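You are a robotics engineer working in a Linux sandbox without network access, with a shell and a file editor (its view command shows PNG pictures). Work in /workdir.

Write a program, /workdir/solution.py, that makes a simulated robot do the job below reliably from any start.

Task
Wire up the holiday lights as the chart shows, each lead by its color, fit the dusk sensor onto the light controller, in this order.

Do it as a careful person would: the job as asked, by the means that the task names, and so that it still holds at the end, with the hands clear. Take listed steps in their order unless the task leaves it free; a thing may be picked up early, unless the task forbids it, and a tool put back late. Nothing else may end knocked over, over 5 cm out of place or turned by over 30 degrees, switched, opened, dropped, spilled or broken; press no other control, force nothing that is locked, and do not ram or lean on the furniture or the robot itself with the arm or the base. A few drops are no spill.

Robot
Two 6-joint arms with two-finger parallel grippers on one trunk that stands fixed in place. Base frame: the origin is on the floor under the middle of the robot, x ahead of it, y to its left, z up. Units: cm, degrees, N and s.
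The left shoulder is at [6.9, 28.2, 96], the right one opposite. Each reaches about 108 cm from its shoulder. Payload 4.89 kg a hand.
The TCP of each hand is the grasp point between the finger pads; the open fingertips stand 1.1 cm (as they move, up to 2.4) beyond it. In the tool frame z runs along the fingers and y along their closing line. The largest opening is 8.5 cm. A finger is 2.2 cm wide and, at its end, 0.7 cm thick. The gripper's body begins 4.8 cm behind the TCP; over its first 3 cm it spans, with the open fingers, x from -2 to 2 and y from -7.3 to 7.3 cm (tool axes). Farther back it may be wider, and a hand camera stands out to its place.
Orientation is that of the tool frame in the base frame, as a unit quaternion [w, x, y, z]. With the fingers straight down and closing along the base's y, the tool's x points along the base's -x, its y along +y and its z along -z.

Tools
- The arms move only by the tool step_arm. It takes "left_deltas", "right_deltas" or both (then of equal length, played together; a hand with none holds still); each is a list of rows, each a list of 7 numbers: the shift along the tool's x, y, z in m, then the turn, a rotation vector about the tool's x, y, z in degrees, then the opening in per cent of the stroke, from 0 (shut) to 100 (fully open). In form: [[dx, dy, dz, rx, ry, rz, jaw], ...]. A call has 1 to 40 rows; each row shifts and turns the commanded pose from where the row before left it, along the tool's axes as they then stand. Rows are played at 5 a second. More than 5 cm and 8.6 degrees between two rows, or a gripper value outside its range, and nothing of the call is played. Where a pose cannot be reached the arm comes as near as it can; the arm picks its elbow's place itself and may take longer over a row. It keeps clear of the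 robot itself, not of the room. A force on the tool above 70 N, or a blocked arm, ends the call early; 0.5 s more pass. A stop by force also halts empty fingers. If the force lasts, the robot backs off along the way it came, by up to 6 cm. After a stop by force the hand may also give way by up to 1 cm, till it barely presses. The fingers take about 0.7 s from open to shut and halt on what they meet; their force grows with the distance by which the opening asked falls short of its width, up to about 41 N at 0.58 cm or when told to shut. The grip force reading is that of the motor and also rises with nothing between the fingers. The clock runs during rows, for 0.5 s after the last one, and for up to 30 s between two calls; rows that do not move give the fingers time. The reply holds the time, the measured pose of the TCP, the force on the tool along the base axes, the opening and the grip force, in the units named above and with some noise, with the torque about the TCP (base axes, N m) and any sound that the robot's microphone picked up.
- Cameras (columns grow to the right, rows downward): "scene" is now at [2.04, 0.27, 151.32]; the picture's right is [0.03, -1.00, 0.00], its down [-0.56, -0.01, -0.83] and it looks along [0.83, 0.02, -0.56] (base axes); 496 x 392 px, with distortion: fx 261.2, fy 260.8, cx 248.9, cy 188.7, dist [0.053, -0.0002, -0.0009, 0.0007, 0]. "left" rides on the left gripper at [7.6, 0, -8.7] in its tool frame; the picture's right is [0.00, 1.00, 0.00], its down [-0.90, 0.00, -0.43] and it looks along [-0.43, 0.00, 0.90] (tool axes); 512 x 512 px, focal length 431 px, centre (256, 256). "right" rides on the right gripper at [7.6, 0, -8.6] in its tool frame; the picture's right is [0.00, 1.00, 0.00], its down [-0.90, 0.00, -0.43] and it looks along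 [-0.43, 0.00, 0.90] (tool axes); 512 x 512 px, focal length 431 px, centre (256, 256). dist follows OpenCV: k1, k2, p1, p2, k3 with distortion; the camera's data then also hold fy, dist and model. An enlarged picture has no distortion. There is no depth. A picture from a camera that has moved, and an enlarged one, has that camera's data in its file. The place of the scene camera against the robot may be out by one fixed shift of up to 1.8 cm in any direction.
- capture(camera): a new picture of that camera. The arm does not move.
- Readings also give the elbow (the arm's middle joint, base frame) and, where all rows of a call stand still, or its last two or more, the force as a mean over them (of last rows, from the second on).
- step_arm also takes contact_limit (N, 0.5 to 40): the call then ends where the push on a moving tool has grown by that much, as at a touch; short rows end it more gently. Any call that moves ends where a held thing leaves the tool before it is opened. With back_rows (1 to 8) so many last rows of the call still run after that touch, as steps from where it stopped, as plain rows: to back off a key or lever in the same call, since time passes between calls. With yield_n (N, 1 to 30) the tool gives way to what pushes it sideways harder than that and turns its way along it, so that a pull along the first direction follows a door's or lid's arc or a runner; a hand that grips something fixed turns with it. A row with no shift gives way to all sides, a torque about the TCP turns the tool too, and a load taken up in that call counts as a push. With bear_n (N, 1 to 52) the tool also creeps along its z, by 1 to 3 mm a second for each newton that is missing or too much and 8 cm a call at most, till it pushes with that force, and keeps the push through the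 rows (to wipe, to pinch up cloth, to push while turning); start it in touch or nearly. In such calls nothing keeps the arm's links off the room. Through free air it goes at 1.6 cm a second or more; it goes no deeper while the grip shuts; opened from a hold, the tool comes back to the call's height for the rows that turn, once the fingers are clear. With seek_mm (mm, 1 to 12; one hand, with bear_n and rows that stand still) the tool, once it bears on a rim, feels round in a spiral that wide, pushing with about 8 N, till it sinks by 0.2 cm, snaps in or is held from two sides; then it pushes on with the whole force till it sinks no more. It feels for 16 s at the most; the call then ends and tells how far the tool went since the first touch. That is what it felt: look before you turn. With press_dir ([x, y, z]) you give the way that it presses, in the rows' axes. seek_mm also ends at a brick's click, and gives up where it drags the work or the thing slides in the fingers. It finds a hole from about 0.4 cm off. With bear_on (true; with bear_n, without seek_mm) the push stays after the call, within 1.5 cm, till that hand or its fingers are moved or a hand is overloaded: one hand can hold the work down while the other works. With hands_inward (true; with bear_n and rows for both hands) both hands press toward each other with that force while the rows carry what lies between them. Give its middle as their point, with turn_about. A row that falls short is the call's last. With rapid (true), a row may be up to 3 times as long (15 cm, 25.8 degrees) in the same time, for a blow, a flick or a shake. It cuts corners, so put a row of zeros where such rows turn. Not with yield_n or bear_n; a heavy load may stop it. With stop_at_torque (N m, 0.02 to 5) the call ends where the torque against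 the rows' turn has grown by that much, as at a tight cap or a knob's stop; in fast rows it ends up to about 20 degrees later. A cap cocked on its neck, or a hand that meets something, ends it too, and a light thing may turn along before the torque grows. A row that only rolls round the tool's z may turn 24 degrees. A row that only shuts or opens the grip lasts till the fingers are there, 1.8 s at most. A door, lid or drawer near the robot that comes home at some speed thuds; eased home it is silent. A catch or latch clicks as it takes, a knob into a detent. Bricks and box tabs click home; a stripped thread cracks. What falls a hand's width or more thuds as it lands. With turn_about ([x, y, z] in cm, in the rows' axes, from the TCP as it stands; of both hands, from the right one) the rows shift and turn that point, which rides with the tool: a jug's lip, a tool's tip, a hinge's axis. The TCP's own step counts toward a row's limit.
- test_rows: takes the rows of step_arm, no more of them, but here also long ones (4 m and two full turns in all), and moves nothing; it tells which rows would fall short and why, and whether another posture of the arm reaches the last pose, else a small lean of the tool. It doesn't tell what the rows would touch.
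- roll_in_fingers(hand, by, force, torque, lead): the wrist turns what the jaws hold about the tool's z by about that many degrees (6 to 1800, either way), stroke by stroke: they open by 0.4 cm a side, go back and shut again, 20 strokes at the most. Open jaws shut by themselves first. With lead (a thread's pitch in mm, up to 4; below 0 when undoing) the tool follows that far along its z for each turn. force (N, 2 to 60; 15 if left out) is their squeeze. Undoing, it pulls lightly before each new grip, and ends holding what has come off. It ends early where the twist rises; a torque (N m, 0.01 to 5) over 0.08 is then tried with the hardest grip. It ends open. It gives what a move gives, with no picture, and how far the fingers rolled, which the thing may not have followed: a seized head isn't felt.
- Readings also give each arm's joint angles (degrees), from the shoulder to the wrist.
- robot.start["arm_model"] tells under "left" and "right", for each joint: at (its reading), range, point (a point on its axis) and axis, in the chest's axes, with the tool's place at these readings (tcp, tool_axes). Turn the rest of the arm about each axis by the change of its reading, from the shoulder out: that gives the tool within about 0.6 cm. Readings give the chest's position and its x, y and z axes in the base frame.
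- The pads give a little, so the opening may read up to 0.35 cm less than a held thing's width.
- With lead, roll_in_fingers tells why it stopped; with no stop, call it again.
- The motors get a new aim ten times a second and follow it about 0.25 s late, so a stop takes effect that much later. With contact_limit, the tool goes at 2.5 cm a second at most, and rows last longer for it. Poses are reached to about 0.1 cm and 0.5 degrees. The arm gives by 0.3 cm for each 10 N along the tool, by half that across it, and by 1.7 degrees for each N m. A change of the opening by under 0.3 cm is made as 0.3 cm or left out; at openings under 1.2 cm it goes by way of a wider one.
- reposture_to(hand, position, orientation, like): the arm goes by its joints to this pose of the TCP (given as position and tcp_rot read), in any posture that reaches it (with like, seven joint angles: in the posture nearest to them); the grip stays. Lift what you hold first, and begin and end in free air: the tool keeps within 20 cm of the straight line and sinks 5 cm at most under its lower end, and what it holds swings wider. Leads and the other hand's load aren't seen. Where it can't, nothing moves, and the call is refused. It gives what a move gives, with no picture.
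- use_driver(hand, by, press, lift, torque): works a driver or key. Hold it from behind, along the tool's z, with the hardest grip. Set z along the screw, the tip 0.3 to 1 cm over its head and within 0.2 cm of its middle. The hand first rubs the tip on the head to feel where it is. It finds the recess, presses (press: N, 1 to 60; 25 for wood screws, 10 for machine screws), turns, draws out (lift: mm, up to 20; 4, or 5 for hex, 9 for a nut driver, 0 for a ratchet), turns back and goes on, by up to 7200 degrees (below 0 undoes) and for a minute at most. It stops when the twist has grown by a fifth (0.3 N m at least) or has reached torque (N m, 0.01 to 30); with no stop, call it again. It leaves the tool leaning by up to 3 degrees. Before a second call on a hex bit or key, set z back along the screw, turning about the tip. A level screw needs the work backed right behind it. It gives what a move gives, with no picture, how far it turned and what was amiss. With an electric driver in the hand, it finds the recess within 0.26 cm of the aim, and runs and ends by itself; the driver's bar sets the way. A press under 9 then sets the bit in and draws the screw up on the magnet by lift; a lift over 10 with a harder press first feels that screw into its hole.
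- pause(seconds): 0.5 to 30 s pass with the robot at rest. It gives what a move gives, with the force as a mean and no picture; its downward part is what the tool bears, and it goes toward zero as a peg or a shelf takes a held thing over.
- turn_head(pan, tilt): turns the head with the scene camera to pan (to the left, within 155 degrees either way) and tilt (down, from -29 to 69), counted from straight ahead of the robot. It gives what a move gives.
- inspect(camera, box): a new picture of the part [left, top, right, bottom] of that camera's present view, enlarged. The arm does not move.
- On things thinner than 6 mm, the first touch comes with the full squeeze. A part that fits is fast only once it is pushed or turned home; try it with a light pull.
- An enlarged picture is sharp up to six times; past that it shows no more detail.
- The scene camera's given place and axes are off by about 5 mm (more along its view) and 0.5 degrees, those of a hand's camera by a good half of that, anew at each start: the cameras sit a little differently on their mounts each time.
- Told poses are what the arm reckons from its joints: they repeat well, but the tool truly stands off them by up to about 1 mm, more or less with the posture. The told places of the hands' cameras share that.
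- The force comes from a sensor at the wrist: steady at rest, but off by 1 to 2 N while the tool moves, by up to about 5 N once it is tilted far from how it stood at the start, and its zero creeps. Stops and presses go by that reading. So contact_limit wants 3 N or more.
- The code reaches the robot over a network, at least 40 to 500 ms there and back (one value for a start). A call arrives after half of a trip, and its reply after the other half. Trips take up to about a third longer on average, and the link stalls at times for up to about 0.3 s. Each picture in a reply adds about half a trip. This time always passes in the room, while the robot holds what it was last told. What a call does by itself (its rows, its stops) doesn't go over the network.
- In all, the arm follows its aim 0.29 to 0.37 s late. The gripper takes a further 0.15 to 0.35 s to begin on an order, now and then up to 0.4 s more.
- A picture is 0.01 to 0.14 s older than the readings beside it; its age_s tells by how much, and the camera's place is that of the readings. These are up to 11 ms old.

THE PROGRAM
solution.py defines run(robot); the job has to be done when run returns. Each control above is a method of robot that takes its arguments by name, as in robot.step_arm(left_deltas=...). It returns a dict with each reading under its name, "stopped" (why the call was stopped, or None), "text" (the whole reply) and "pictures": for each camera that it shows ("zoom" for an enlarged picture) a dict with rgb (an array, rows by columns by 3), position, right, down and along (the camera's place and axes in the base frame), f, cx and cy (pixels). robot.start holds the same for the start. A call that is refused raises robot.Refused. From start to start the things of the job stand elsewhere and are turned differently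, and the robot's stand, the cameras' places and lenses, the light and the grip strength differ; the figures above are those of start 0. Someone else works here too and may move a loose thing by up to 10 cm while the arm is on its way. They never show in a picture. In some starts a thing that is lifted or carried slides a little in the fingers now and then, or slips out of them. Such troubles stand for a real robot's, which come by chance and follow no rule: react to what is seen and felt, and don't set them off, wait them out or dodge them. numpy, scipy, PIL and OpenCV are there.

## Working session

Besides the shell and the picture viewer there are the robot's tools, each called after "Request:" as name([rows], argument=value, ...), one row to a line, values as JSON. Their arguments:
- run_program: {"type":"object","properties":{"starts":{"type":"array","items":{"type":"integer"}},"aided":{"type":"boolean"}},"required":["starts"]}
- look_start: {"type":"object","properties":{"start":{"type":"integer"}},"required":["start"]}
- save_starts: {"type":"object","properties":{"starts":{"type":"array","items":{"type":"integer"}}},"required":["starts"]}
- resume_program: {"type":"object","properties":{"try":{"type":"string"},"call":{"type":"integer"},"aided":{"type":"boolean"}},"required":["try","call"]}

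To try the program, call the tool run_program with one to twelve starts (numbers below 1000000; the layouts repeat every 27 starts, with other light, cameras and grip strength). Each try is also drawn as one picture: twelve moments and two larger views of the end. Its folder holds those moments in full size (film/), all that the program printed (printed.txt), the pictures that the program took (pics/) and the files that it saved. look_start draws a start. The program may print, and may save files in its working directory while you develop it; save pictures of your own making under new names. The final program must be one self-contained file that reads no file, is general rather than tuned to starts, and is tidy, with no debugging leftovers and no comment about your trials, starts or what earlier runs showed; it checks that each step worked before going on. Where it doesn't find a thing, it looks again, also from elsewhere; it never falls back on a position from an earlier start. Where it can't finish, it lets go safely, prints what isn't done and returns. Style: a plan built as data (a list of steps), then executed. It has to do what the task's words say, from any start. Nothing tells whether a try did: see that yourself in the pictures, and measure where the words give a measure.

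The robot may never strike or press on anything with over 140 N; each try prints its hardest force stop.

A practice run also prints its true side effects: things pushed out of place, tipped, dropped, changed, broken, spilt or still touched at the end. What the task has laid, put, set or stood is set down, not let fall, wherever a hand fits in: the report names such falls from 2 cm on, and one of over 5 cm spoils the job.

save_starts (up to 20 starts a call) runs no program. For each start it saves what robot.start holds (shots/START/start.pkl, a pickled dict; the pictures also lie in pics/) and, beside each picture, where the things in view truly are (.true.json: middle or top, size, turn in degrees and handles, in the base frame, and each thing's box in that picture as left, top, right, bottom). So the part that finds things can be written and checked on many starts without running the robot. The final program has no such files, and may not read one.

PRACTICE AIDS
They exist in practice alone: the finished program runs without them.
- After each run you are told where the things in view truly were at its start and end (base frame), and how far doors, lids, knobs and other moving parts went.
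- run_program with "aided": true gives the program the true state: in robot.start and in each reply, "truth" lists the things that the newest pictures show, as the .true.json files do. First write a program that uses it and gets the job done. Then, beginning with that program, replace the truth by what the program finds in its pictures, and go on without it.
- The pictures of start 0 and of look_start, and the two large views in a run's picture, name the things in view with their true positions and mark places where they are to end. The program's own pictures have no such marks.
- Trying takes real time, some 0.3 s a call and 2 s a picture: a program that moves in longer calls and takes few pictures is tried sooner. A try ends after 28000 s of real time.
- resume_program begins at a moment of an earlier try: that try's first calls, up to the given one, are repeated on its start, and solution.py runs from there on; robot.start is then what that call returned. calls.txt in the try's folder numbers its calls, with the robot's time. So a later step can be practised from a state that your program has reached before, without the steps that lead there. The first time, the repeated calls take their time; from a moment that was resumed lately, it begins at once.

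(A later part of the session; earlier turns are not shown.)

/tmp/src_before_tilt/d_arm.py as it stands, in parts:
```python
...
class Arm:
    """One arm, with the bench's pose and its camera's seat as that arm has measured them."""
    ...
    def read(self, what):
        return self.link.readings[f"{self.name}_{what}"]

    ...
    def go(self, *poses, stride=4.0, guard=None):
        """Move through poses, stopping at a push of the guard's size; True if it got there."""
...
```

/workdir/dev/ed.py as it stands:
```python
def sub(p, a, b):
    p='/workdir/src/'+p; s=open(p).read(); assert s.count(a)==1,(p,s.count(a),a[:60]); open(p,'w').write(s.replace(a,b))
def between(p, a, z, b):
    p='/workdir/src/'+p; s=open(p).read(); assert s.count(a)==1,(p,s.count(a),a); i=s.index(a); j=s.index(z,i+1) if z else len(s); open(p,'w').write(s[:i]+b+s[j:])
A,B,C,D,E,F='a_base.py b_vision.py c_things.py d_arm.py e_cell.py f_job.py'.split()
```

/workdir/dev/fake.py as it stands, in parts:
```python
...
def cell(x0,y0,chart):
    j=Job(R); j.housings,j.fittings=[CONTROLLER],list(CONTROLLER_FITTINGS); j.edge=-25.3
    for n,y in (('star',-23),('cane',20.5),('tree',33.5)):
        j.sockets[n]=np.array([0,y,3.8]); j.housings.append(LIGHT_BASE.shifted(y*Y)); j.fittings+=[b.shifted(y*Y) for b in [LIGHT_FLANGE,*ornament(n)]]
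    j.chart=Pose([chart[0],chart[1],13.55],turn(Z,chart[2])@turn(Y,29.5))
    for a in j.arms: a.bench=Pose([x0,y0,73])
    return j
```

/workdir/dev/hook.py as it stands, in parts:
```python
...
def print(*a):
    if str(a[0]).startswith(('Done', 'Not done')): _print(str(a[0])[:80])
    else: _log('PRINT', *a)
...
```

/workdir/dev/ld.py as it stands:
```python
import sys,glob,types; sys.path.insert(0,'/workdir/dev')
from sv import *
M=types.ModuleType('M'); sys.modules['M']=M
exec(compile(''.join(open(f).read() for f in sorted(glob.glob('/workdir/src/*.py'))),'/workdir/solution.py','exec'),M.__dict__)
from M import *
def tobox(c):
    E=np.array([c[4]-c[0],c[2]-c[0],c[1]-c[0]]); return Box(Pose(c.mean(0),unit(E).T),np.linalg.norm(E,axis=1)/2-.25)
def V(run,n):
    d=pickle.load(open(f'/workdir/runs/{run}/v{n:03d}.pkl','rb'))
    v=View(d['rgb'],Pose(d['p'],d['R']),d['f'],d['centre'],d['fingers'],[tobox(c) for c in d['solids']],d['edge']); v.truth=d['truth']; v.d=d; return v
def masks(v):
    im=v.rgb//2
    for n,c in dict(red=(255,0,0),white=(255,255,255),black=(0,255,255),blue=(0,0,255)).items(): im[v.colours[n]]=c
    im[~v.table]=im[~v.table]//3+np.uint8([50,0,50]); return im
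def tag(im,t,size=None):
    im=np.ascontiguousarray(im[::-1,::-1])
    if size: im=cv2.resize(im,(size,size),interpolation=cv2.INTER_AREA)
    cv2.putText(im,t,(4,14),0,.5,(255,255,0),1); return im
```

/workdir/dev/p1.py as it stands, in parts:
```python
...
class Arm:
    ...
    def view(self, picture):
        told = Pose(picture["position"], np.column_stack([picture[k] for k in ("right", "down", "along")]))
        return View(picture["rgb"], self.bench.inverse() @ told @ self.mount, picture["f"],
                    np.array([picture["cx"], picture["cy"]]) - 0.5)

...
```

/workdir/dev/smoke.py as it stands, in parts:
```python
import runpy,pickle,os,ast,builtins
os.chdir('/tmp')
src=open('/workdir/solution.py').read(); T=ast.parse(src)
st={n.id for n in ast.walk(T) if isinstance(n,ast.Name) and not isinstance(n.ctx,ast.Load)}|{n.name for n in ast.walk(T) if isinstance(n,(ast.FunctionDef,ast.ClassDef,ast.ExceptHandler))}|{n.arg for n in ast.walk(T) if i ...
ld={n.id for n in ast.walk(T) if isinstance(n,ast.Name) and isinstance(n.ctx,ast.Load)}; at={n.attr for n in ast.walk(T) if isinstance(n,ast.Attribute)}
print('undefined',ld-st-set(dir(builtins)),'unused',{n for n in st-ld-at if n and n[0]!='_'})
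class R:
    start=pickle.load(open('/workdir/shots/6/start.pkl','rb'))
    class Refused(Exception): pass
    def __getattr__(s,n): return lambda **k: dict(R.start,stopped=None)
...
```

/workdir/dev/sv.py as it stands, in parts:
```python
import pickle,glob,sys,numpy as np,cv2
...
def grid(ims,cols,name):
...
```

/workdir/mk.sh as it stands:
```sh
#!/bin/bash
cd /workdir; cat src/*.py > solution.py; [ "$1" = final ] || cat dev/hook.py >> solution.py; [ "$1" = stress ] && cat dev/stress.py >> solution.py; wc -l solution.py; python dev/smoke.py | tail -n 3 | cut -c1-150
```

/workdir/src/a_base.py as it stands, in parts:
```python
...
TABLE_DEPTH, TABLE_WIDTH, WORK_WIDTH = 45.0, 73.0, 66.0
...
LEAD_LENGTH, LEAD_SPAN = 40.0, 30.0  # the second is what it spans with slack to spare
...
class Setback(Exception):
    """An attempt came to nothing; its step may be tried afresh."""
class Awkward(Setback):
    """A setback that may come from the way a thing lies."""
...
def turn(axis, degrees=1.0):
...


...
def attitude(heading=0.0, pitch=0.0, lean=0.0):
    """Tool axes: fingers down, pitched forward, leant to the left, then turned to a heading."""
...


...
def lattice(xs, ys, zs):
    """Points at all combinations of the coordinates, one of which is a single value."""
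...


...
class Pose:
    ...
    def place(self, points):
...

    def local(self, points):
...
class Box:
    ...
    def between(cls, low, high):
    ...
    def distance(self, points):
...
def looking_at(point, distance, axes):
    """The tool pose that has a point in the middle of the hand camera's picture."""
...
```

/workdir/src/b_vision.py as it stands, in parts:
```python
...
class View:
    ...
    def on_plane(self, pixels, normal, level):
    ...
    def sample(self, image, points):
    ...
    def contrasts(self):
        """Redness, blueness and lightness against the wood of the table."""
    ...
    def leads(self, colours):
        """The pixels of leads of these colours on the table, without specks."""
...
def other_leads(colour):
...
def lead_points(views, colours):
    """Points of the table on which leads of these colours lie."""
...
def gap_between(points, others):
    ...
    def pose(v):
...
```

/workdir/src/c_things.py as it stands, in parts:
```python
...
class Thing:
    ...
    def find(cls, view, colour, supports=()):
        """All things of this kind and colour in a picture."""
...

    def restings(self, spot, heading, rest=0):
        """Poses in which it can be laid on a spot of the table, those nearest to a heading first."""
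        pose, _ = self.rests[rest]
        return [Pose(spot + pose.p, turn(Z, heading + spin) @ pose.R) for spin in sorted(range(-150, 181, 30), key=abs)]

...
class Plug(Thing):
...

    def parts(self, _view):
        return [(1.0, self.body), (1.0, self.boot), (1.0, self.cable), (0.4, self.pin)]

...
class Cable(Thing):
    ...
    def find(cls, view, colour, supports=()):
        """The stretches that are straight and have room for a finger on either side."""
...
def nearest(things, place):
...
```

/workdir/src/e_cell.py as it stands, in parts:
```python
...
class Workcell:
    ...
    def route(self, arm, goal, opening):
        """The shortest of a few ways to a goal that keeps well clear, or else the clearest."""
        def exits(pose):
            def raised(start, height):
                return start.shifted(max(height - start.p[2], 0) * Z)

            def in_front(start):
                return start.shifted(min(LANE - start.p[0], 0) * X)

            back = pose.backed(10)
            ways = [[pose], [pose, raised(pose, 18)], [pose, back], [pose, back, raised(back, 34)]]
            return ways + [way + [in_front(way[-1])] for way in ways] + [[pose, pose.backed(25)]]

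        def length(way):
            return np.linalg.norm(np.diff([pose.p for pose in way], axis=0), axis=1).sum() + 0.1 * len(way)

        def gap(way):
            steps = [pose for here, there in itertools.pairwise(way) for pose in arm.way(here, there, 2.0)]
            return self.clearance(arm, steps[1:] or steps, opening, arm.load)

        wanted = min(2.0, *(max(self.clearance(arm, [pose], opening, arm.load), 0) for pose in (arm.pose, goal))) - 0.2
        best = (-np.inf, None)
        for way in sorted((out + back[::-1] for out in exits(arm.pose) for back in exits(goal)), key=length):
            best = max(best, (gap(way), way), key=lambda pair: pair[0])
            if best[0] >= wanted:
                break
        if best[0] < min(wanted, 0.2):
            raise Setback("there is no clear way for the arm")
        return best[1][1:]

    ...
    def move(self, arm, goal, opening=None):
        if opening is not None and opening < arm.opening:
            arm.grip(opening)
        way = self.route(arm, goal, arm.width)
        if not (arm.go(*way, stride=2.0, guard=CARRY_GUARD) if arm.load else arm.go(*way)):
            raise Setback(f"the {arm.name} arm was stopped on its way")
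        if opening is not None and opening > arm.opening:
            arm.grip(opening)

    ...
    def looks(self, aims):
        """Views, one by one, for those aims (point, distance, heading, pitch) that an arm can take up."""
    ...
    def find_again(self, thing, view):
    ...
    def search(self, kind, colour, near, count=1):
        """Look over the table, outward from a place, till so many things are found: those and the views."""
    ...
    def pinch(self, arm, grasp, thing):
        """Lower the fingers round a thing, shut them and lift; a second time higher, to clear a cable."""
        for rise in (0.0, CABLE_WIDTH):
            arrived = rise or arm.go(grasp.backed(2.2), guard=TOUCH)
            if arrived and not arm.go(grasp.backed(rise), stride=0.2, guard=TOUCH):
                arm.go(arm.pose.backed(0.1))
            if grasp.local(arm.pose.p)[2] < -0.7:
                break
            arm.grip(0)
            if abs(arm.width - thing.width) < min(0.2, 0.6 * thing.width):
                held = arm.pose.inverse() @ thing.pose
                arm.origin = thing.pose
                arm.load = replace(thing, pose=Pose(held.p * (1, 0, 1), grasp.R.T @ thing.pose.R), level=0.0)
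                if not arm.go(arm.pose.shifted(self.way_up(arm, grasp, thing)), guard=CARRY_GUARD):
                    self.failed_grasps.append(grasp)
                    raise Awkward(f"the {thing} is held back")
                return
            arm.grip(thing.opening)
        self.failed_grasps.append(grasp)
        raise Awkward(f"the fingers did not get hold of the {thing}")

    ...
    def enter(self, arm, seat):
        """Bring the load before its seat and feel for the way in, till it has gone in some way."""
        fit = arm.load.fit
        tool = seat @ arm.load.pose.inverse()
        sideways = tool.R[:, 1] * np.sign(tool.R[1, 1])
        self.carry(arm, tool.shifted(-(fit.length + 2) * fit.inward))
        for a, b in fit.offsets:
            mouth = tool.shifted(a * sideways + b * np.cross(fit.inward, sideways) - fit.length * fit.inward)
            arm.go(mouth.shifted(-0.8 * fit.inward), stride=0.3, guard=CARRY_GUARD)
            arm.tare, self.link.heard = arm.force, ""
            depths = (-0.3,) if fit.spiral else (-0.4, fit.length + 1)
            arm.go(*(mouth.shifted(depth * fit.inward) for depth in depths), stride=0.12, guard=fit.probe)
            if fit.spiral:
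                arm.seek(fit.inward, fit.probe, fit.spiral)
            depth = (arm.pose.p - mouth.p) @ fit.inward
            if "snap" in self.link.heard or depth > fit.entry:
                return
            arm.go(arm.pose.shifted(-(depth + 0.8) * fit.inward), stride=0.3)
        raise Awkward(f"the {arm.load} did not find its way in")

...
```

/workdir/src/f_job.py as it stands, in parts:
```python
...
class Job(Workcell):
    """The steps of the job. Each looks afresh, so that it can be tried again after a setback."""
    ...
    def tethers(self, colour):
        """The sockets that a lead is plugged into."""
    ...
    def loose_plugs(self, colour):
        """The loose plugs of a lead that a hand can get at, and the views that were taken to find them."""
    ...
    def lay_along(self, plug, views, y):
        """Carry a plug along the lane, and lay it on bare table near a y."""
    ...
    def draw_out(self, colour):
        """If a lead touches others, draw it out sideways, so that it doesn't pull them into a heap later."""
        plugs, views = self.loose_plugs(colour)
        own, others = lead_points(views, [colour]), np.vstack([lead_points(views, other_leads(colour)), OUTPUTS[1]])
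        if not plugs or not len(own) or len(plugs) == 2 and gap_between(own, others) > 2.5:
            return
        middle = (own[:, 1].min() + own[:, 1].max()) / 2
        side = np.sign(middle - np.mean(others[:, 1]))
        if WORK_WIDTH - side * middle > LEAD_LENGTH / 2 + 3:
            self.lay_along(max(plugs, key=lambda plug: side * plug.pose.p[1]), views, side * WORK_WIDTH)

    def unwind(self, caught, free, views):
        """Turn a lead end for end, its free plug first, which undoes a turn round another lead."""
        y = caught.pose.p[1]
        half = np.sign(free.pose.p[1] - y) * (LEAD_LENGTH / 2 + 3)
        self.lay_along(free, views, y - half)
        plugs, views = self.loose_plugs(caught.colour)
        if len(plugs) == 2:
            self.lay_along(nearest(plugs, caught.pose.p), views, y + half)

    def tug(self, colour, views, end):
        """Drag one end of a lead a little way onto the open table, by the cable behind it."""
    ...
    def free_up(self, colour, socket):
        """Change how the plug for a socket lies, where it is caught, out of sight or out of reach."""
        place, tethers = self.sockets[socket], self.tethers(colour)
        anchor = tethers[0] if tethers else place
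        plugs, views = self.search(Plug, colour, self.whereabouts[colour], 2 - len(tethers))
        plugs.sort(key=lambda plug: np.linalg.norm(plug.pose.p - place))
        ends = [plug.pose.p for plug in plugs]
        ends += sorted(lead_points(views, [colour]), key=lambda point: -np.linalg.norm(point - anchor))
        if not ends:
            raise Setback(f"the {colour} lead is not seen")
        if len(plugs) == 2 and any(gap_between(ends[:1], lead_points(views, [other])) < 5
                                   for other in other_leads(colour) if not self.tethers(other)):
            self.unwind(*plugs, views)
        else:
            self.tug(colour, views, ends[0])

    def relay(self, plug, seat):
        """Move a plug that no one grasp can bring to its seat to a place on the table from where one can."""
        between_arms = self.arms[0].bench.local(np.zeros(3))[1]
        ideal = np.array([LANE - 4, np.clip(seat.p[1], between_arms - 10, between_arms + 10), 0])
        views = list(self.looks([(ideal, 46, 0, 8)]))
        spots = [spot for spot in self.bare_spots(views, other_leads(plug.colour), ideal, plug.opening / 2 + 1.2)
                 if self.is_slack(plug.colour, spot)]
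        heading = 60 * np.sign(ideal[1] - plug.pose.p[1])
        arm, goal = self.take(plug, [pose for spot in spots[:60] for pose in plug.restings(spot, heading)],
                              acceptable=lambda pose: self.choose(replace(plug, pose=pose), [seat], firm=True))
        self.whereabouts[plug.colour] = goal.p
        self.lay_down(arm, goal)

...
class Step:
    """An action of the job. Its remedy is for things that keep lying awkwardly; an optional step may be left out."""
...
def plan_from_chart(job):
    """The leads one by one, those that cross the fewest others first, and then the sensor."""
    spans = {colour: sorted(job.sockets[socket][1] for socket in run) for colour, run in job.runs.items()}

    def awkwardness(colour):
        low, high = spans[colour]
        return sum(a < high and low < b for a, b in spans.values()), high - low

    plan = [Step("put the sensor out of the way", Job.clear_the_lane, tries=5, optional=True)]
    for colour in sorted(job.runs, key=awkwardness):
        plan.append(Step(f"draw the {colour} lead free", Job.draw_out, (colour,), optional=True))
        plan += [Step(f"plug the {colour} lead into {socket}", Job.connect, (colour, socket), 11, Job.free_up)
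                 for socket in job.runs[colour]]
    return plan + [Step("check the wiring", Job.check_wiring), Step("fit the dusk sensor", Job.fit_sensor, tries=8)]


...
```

View /workdir/pics/a.png

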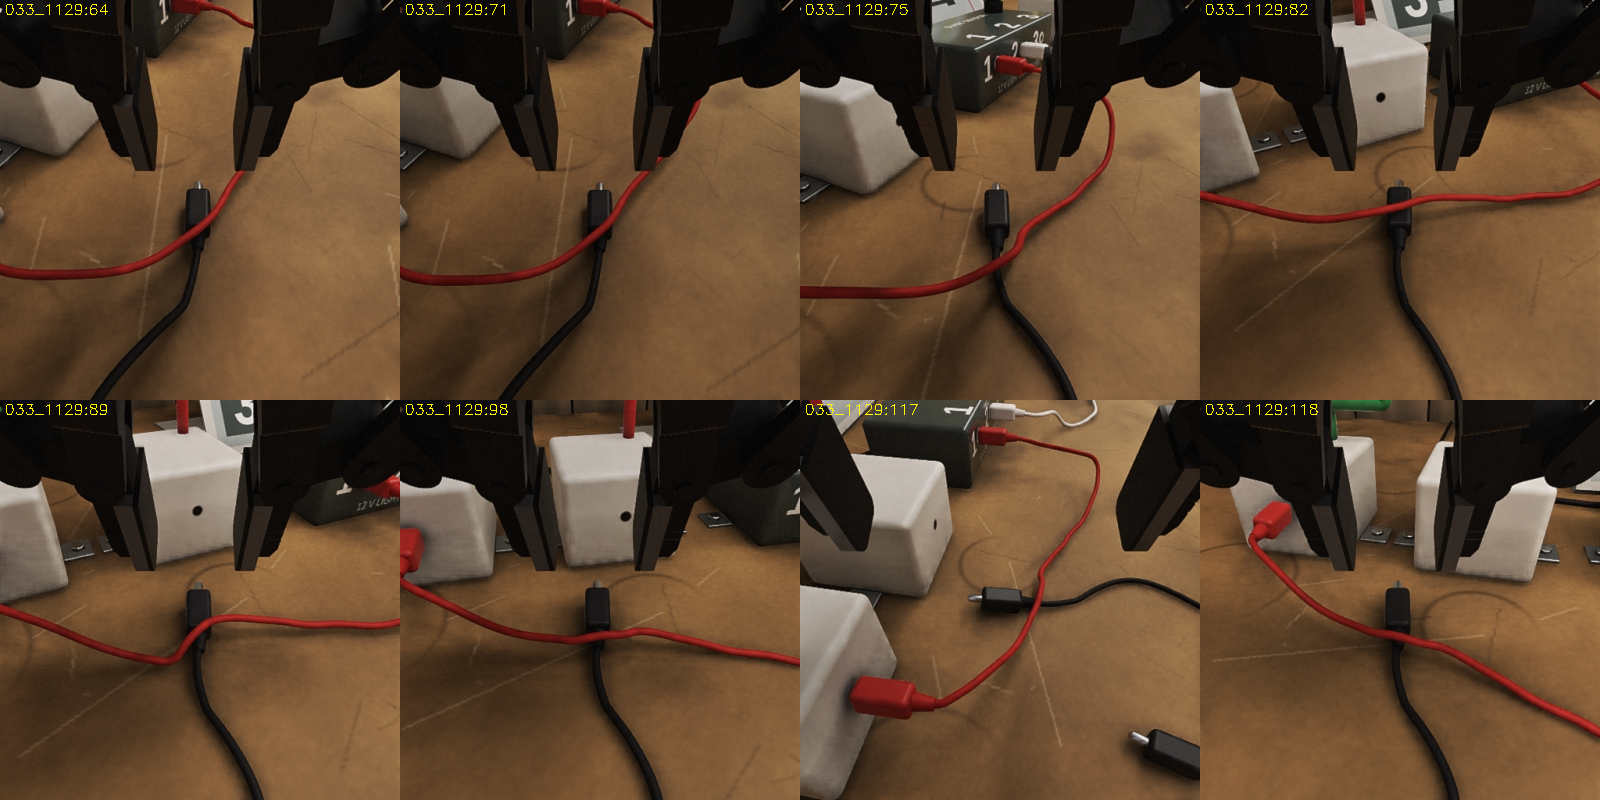

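```bash
cd /workdir; cat > /tmp/t15.py <<'E'
import sys,re,os; sys.path.insert(0,'/workdir/dev')
from ld import *
from multiprocessing import Pool
def events(d):
    L=open(d+'/log.txt').read().split('\n'); lk=None; out=[]; step=''
    for i,l in enumerate(L):
        if '  look ' in l: lk=int(l.split()[2])
        if 'STEP' in l: step=l.split()[2]
        m=re.search(r'take (\w+) plug \[(.*?)\] hd(\S+)',l)
        if m:
            p=np.array(m[2].split(),float); hd=float(m[3]); res='ok'; close=None; w=0
            for k in L[i+1:]:
                if '  look ' in k and close is None: close=int(k.split()[2])
                if 'INJECT' in k: res='inj'; break
                if 'SETBACK' in k and 'tilted' not in k: res=k.split('SETBACK')[1][:50]; break
                if 'STEP' in k or ' take ' in k: break
            if close: out.append((d.split('/')[-1],close,m[1],p,hd,res,step))
    return out
def one(e):
    r,n,c,p,hd,res,step=e; v=V(r,n); pose=Pose(p,turn(Z,hd))
    mask=v.leads(other_leads(c)); px=np.argwhere(mask)[:,::-1]
    if not len(px): return 99,e
    q=pose.local(v.on_plane(px,Z,0.7))
    return Box.between((-2.4,-.7,-1),(1.4,.7,1)).distance(q).min(),e
if __name__=='__main__':
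    E=[e for p in ('019','020','021','026','027','030','033') for d in sorted(glob.glob(f'/workdir/runs/{p}*')) for e in events(d)]
    R=sorted(Pool(2).map(one,E),key=lambda x:x[0]); print(len(R))
    for g,e in R:
        if g<2.2 and not(e[0].endswith('1129') and e[1]>75): print(f'{g:.1f}',e[0][1:3]+'_'+e[0][9:],e[1],e[2],e[6],e[5][5:30],end=' | ')
    print(); print([(round(g,1),e[0][1:3]+'_'+e[0][9:],e[1],e[5][5:35]) for g,e in R if g>=2.2 and e[5] not in('ok','inj') and e[0]>'026'])
E
python /tmp/t15.py
```

```text
630
-0.7 33_1129 71 black plug left arm was stopped on i | -0.7 33_1129 59 black draw  | -0.7 26_1021 64 black plug black plug is not seen fr | -0.7 26_1021 68 black plug black plug is not seen fr | -0.7 33_1129 64 black plug black plug slipped out of | -0.7 26_1048 68 black draw left arm was stopped on i | -0.7 21_1048 76 black plug right arm was stopped on  | -0.7 21_1048 87 black plug right arm was stopped on  | -0.5 26_1048 90 black plug  | -0.4 20_1022 41 red plug  | -0.4 21_1048 43 black plug black plug slipped out of | -0.4 26_1021 45 red plug fingers did not get hold  | -0.4 27_1089 25 white plug  | -0.4 26_1066 25 white plug  | -0.4 21_1021 87 black plug right arm was stopped on  | -0.4 30_1089 25 white plug  | -0.4 20_1022 30 white plug  | -0.3 26_1021 55 red plug  | -0.3 30_1087 43 white plug  | -0.3 26_1049 27 white plug  | -0.3 21_1039 25 white plug  | -0.3 21_1021 43 black plug right arm was stopped on  | -0.3 27_1088 48 white plug  | -0.3 21_1048 67 red plug fingers did not get hold  | -0.3 21_1048 89 red plug fingers did not get hold  | -0.3 26_1049 34 red plug  | -0.3 21_1048 78 red plug fingers did not get hold  | -0.3 20_1039 27 white plug  | -0.2 21_1021 100 black plug right arm was stopped on  | -0.2 20_1021 43 red plug p | -0.2 21_1021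 76 black plug right arm was stopped on  | -0.2 33_1129 48 red plug red plug slipped out of t | -0.2 21_1048 56 red plug fingers did not get hold  | -0.2 20_1021 38 red plug p | -0.2 21_1048 100 red plug fingers did not get hold  | -0.2 21_1021 56 red plug fingers did not get hold  | -0.2 21_1048 45 red plug fingers did not get hold  | -0.2 26_1021 60 black draw  | -0.2 19_1021 44 red plug fingers did not get hold  | -0.2 26_1048 82 black draw right arm was stopped on  | -0.2 21_1021 102 red plug fingers did not get hold  | -0.2 21_1021 78 red plug fingers did not get hold  | -0.2 21_1021 67 red plug fingers did not get hold  | -0.2 19_1021 46 red plug fingers did not get hold  | -0.2 21_1021 113 black plug right arm was stopped on  | -0.2 33_1129 33 red plug fingers did not get hold  | -0.2 21_1048 34 red plug fingers did not get hold  | -0.2 21_1021 89 red plug fingers did not get hold  | -0.2 21_1048 36 red plug fingers did not get hold  | -0.2 21_1048 98 black plug right arm was stopped on  | -0.2 19_1021 42 red plug fingers did not get hold  | -0.2 26_1048 34 red plug fingers did not get hold  | -0.2 26_1021 35 red plug fingers did not get hold  | -0.1 21_1021 45 red plug fingers did not get hold  | -0.1 19_1021 48 red plug fingers did not get hold  | -0.1 27_1088 46 white plug white plug did not go hom | -0.1 26_1048 44 red plug  | -0.1 27_1087 74 white plug fingers did not get hold  | -0.1 19_1021 40 red plug fingers did not get hold  | -0.1 21_1021 36 red plug fingers did not get hold  | -0.1 19_1021 50 red plug fingers did not get hold  | -0.1 21_1048 65 black plug right arm was stopped on  | -0.1 21_1021 65 black plug right arm was stopped on  | -0.1 27_1087 70 white plug fingers did not get hold  | -0.1 21_1021 34 red plug fingers did not get hold  | -0.1 19_1021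 52 red plug fingers did not get hold  | -0.1 21_1048 109 black plug right arm was stopped on  | -0.1 19_1021 38 red plug fingers did not get hold  | -0.0 26_1048 36 red plug fingers did not get hold  | 0.0 20_1022 46 black draw  | 0.1 26_1021 97 black plug  | 0.1 26_1021 37 red plug fingers did not get hold  | 0.1 33_1129 75 black plug left arm was stopped on i | 0.2 33_1129 37 red plug fingers did not get hold  | 0.2 21_1021 54 black plug right arm was stopped on  | 0.5 27_1083 69 black plug fingers did not get hold  | 1.0 19_1018 30 white plug  | 1.0 26_1021 51 red plug red plug is not seen from | 1.1 26_1021 53 red plug  | 1.2 26_1048 42 red plug  | 1.2 27_1084 48 black plug black plug is seen elsewh | 1.3 33_1129 43 red plug  | 1.5 33_1126 30 red draw  | 1.5 27_1084 44 black plug black plug did not go hom | 1.7 26_1066 27 white plug  | 1.8 27_1087 63 white plug white plug did not go hom | 1.8 27_1087 61 white plug white plug did not go hom | 1.8 19_1024 30 white plug  | 1.8 26_1048 49 black draw fingers did not get hold  | 1.8 33_1132 27 white plug  | 1.9 33_1132 25 white plug  | 1.9 27_1087 48 white plug white plug did not go hom | 1.9 26_1021 43 red plug  | 1.9 19_1024 28 white plug  | 2.0 27_1087 50 white plug white plug is seen elsewh | 2.1 26_1049 48 black draw  | 2.1 27_1087 59 white plug  | 2.2 20_1039 29 white plug  | 
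[(np.float64(2.9), '27_1083', 44, 'black plug did not go home'), (np.float64(3.6), '27_1087', 43, 'white plug did not go home'), (np.float64(3.7), '26_1021', 79, 'black plug did not go home'), (np.float64(3.8), '26_1021', 77, 'black plug did not go home'), (np.float64(4.0), '27_1083', 91, 'fingers did not get hold of th'), (np.float64(4.1), '27_1083', 95, 'fingers did not get hold of th'), (np.float64(4.1), '26_1021', 82, 'black plug did not go home'), (np.float64(4.6), '26_1021', 86, 'black plug did not go home'), (np.float64(4.9), '27_1087', 36, 'white plug did not go home'), (np.float64(4.9), '26_1021', 89, 'black plug is not seen from cl'), (np.float64(5.2), '27_1087', 34, 'white plug did not go home'), (np.float64(5.6), '27_1083', 65, 'black plug did not go home'), (np.float64(5.7), '27_1084', 59, 'black plug is not seen from cl'), (np.float64(5.7), '27_1084', 62, 'black plug is not seen from cl'), (np.float64(5.7), '27_1084', 64, 'fingers did not get hold of th'), (np.float64(5.8), '27_1083', 55, 'fingers did not get hold of th'), (np.float64(6.0), '27_1083', 58, 'fingers did not get hold of th'), (np.float64(6.3), '27_1084', 57, 'fingers did not get hold of th'), (np.float64(6.4), '27_1083', 78, 'fingers did not get hold of th'), (np.float64(6.6), '27_1082', 30, 'white plug slipped out of the '), (np.float64(6.9), '27_1083', 82, 'fingers did not get hold of th'), (np.float64(7.1), '27_1084', 71, 'black plug is not seen from cl'), (np.float64(7.3), '27_1084', 76, 'black plug is not seen from cl'), (np.float64(7.3), '27_1084', 74, 'black plug is not seen from cl'), (np.float64(7.3), '27_1084', 81, 'black plug is not seen from cl'), (np.float64(7.4), '27_1084', 69, 'black plug is not seen from cl'), (np.float64(7.4), '27_1082', 32, 'white plug did not go home'), (np.float64(8.0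), '30_1087', 32, 'white plug did not go home'), (np.float64(8.7), '27_1083', 46, 'black plug did not go home'), (99, '27_1089', 305, 'black plug is not seen from cl')]
```

```bash
cd /workdir; cat > /tmp/t16.py <<'E'
import sys; sys.path.insert(0,'/workdir/dev')
from ld import *
ims=[]
for r,n in [('026_start1066',25),('020_start1022',30),('026_start1049',27),('021_start1039',25),('026_start1049',34),('020_start1022',41)]:
    v=V(r,n); im=v.rgb.copy(); m=v.leads(['black']); im2=im//2; im2[m]=(0,255,255); im2[v.leads(['red'])]=(255,0,0); im2[v.leads(['white'])]=255
    k,lab=cv2.connectedComponents(m.astype(np.uint8)); print(r,n,[(int((lab==i).sum()),np.percentile(v.contrasts[2][lab==i],[10,50]).round(2)) for i in range(1,k)])
    ims+=[tag(im,r[:3]+str(n),300),tag(im2,'',300)]
grid(ims,4,'a')
E
python /tmp/t16.py
```

```text
026_start1066 25 []
020_start1022 30 [(309, array([-2.05, -1.9 ]))]
026_start1049 27 [(527, array([-2.01, -1.81]))]
021_start1039 25 []
026_start1049 34 [(912, array([-1.8 , -1.33])), (715, array([-1.46, -1.01])), (700, array([-1.85, -1.46]))]
020_start1022 41 [(788, array([-2.14, -1.54])), (1238, array([-1.58, -1.11]))]
```

View /workdir/pics/a.png

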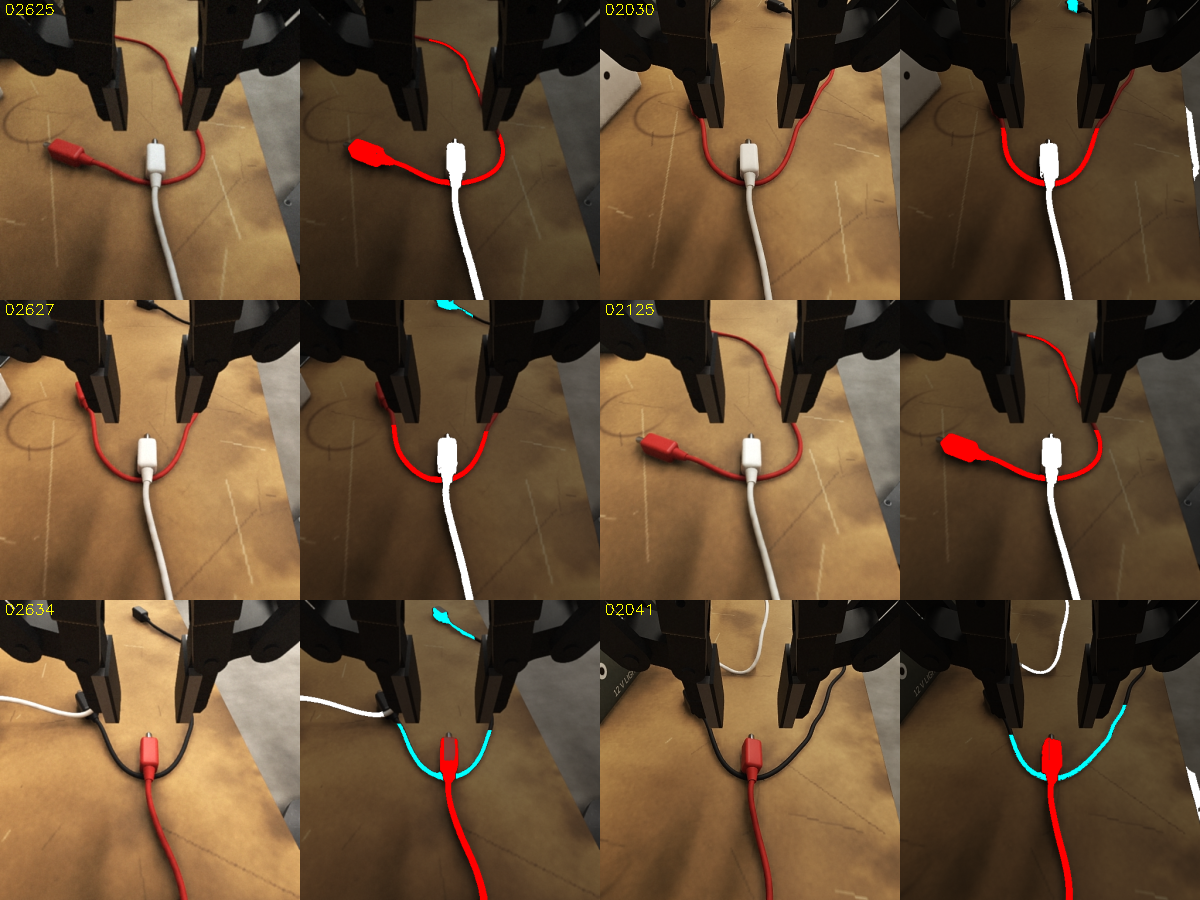

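```bash
cd /workdir/dev; cat > /tmp/e1.py <<'E'
from ed import *
sub(C,'''    def parts(self, _view):
''','''    def is_caught(self, view):
        """Whether another lead lies over it, or beside it where the fingers go."""
        back = lattice(np.arange(-3.0, 1.4, 0.1), 0, 0.3)
        sides = lattice(np.arange(-1.0, 0.9, 0.1), (-1.5, -1.1, 1.1, 1.5), -0.3).reshape(-1, 3)
        return view.sample(view.leads(other_leads(self.colour)), self.pose.place(np.vstack([back, sides]))).sum() > 2.5

    def parts(self, _view):
''')
E
PYTHONPATH=. python /tmp/e1.py; cd ..; cat > /tmp/t17.py <<'E'
import sys; sys.path.insert(0,'/tmp')
from t15 import *
def two(e):
    r,n,c,p,hd,res,step=e; v=V(r,n); g,_=one(e)
    if g>2: return g,False,e
    S=[s for s in Plug.find(v,c) if np.linalg.norm(s.pose.p-p)<2.5] or [Plug(c,Pose(p,turn(Z,hd)))]
    return g,S[0].is_caught(v),e
if __name__=='__main__':
    E=[e for p in ('019','020','021','026','027','030','033') for d in sorted(glob.glob(f'/workdir/runs/{p}*')) for e in events(d)]
    R=Pool(2).map(two,E)
    print('caught & failed',sum(c and e[5]!='ok' for g,c,e in R))
    print('caught & ok',[(e[0][1:3]+'_'+e[0][9:],e[1]) for g,c,e in R if c and e[5]=='ok'])
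    print('near, free & ok',[(e[0][1:3]+'_'+e[0][9:],e[1]) for g,c,e in R if not c and g<.6 and e[5]=='ok'])
    print('near, free & failed',[(e[0][1:3]+'_'+e[0][9:],e[1],e[5][5:25]) for g,c,e in R if not c and g<.6 and e[5]!='ok'])
E
python /tmp/t17.py
```

```text
caught & failed 60
caught & ok [('20_1022', 46), ('26_1021', 60), ('26_1021', 97), ('26_1048', 44), ('26_1048', 90), ('26_1049', 34), ('30_1087', 43), ('33_1129', 59)]
near, free & ok [('20_1022', 30), ('20_1022', 41), ('20_1039', 27), ('21_1039', 25), ('26_1021', 55), ('26_1049', 27), ('26_1066', 25), ('27_1089', 25), ('30_1089', 25)]
near, free & failed [('26_1021', 45, 'fingers did not get '), ('27_1083', 69, 'fingers did not get '), ('27_1087', 70, 'fingers did not get '), ('27_1087', 74, 'fingers did not get '), ('27_1088', 46, 'white plug did not g'), ('27_1088', 48, ''), ('33_1129', 93, 'left arm was stopped')]
```

```bash
cd /workdir/dev; cat fake.py; cat > /tmp/e1.py <<'E'
from ed import *
sub(E,'''        for way in sorted((out + back[::-1] for out in exits(arm.pose) for back in exits(goal)), key=length):
''','''        legs = itertools.product(exits(arm.pose), ([], [arm.rest]), exits(goal))
        for way in sorted((out + detour + back[::-1] for out, detour, back in legs), key=length):
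''')
sub(E,'''            raise Setback(f"the {arm.name} arm was stopped on its way")''','''            raise Awkward(f"the {arm.name} arm was stopped on its way")''')
sub(E,'''            if abs(arm.width - thing.width) < min(0.2, 0.6 * thing.width):
''','''            if thing.is_held_at(arm.width):
''')
sub(E,'''        for a, b in fit.offsets:
''','''        for a, b in fit.offsets:
            if not arm.load.is_held_at(arm.width):
                raise Setback(f"the {arm.load} has shifted in the fingers")
''')
sub(C,'''    def restings(self, spot, heading, rest=0):''','''    def is_held_at(self, opening):
        return abs(opening - self.width) < min(0.2, 0.6 * self.width)

    def restings(self, spot, heading, rest=0):''')
between(F,'''        if WORK_WIDTH - side * middle''','''    def unwind''','''        plug = max(plugs, key=lambda plug: (gap_between([plug.pose.p], others) > 3, side * plug.pose.p[1]))
        if WORK_WIDTH - side * middle > LEAD_LENGTH / 2 + 3:
            self.lay_along(plug, views, side * WORK_WIDTH)

''')
between(F,'''        if len(plugs) == 2 and any(gap_between(ends[:1]''','''    def relay''','''        loose = lead_points(views, [other for other in other_leads(colour) if not self.tethers(other)])
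        if len(plugs) == 2 and np.linalg.norm(ends[0] - ends[1]) > LEAD_SPAN and gap_between(loose, ends[:1]) < 5:
            self.unwind(*plugs, views)
        else:
            self.tug(colour, views, ends[0])

    def uncover(self, colour, socket):
        """If other leads lie near the plug for a socket, look at it from above, and free it where it is caught."""
        for _ in range(3):
            plugs, views = self.loose_plugs(colour)
            if not plugs:
                return
            plug = nearest(plugs, self.sockets[socket])
            if gap_between(lead_points(views, other_leads(colour)), [plug.pose.p]) > 6:
                return
            above = self.looks([(plug.pose.p, 24, 0, -20)])
            if not any((self.find_again(plug, view) + [plug])[0].is_caught(view) for view in above):
                return
            self.free_up(colour, socket)

''')
sub(F,'''        plan += [Step(f"plug the {colour} lead into {socket}", Job.connect, (colour, socket), 11, Job.free_up)
                 for socket in job.runs[colour]]
''','''        for socket in job.runs[colour]:
            plan += [Step(f"uncover the {colour} plug for {socket}", Job.uncover, (colour, socket), optional=True),
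                     Step(f"plug the {colour} lead into {socket}", Job.connect, (colour, socket), 11, Job.free_up)]
''')
E
PYTHONPATH=. python /tmp/e1.py; cd ..; ./mk.sh; cat > /tmp/t18.py <<'E'
import sys,time; sys.path.insert(0,'/workdir/dev')
from fake import *
j=cell(88,5,(30,-3,0)); arm=[a for a in j.arms if a.name=='right'][0]
P=Pose([9,-11.05,11.32],attitude(166,-40,6)); print(P.R[:,2])
Arm.pose=property(lambda s:P)
for pitch in (8,16,24):
  g=looking_at(np.array([14,-11.4,0]),44,attitude(0,pitch)); t=time.time()
  try: print([p.p for p in j.route(arm,g,2.9)])
  except Setback as e: print(e)
  print(time.time()-t)
E
python /tmp/t18.py
```

```text
from ld import *
class R:
    start={}
    class Refused(Exception): pass
def cell(x0,y0,chart):
    j=Job(R); j.housings,j.fittings=[CONTROLLER],list(CONTROLLER_FITTINGS); j.edge=-25.3
    for n,y in (('star',-23),('cane',20.5),('tree',33.5)):
        j.sockets[n]=np.array([0,y,3.8]); j.housings.append(LIGHT_BASE.shifted(y*Y)); j.fittings+=[b.shifted(y*Y) for b in [LIGHT_FLANGE,*ornament(n)]]
    j.chart=Pose([chart[0],chart[1],13.55],turn(Z,chart[2])@turn(Y,29.5))
    for a in j.arms: a.bench=Pose([x0,y0,73])
    return j
1667 solution.py
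undefined set() unused set()
Not done: calibrate the left hand; calibrate the right hand; survey the bench; m
[ 0.6  -0.23 -0.76]
[array([ 2.96, -8.72, 18.94]), array([-38., -55.,  33.]), array([ -1.53, -11.4 ,  29.15])]
0.23973608016967773
[array([ 2.96, -8.72, 18.94]), array([-38., -55.,  33.]), array([ -5.44, -11.4 ,  26.71])]
0.23711633682250977
[array([ 2.96, -8.72, 18.94]), array([-38., -55.,  33.]), array([ -8.96, -11.4 ,  23.74])]
0.23505377769470215
```

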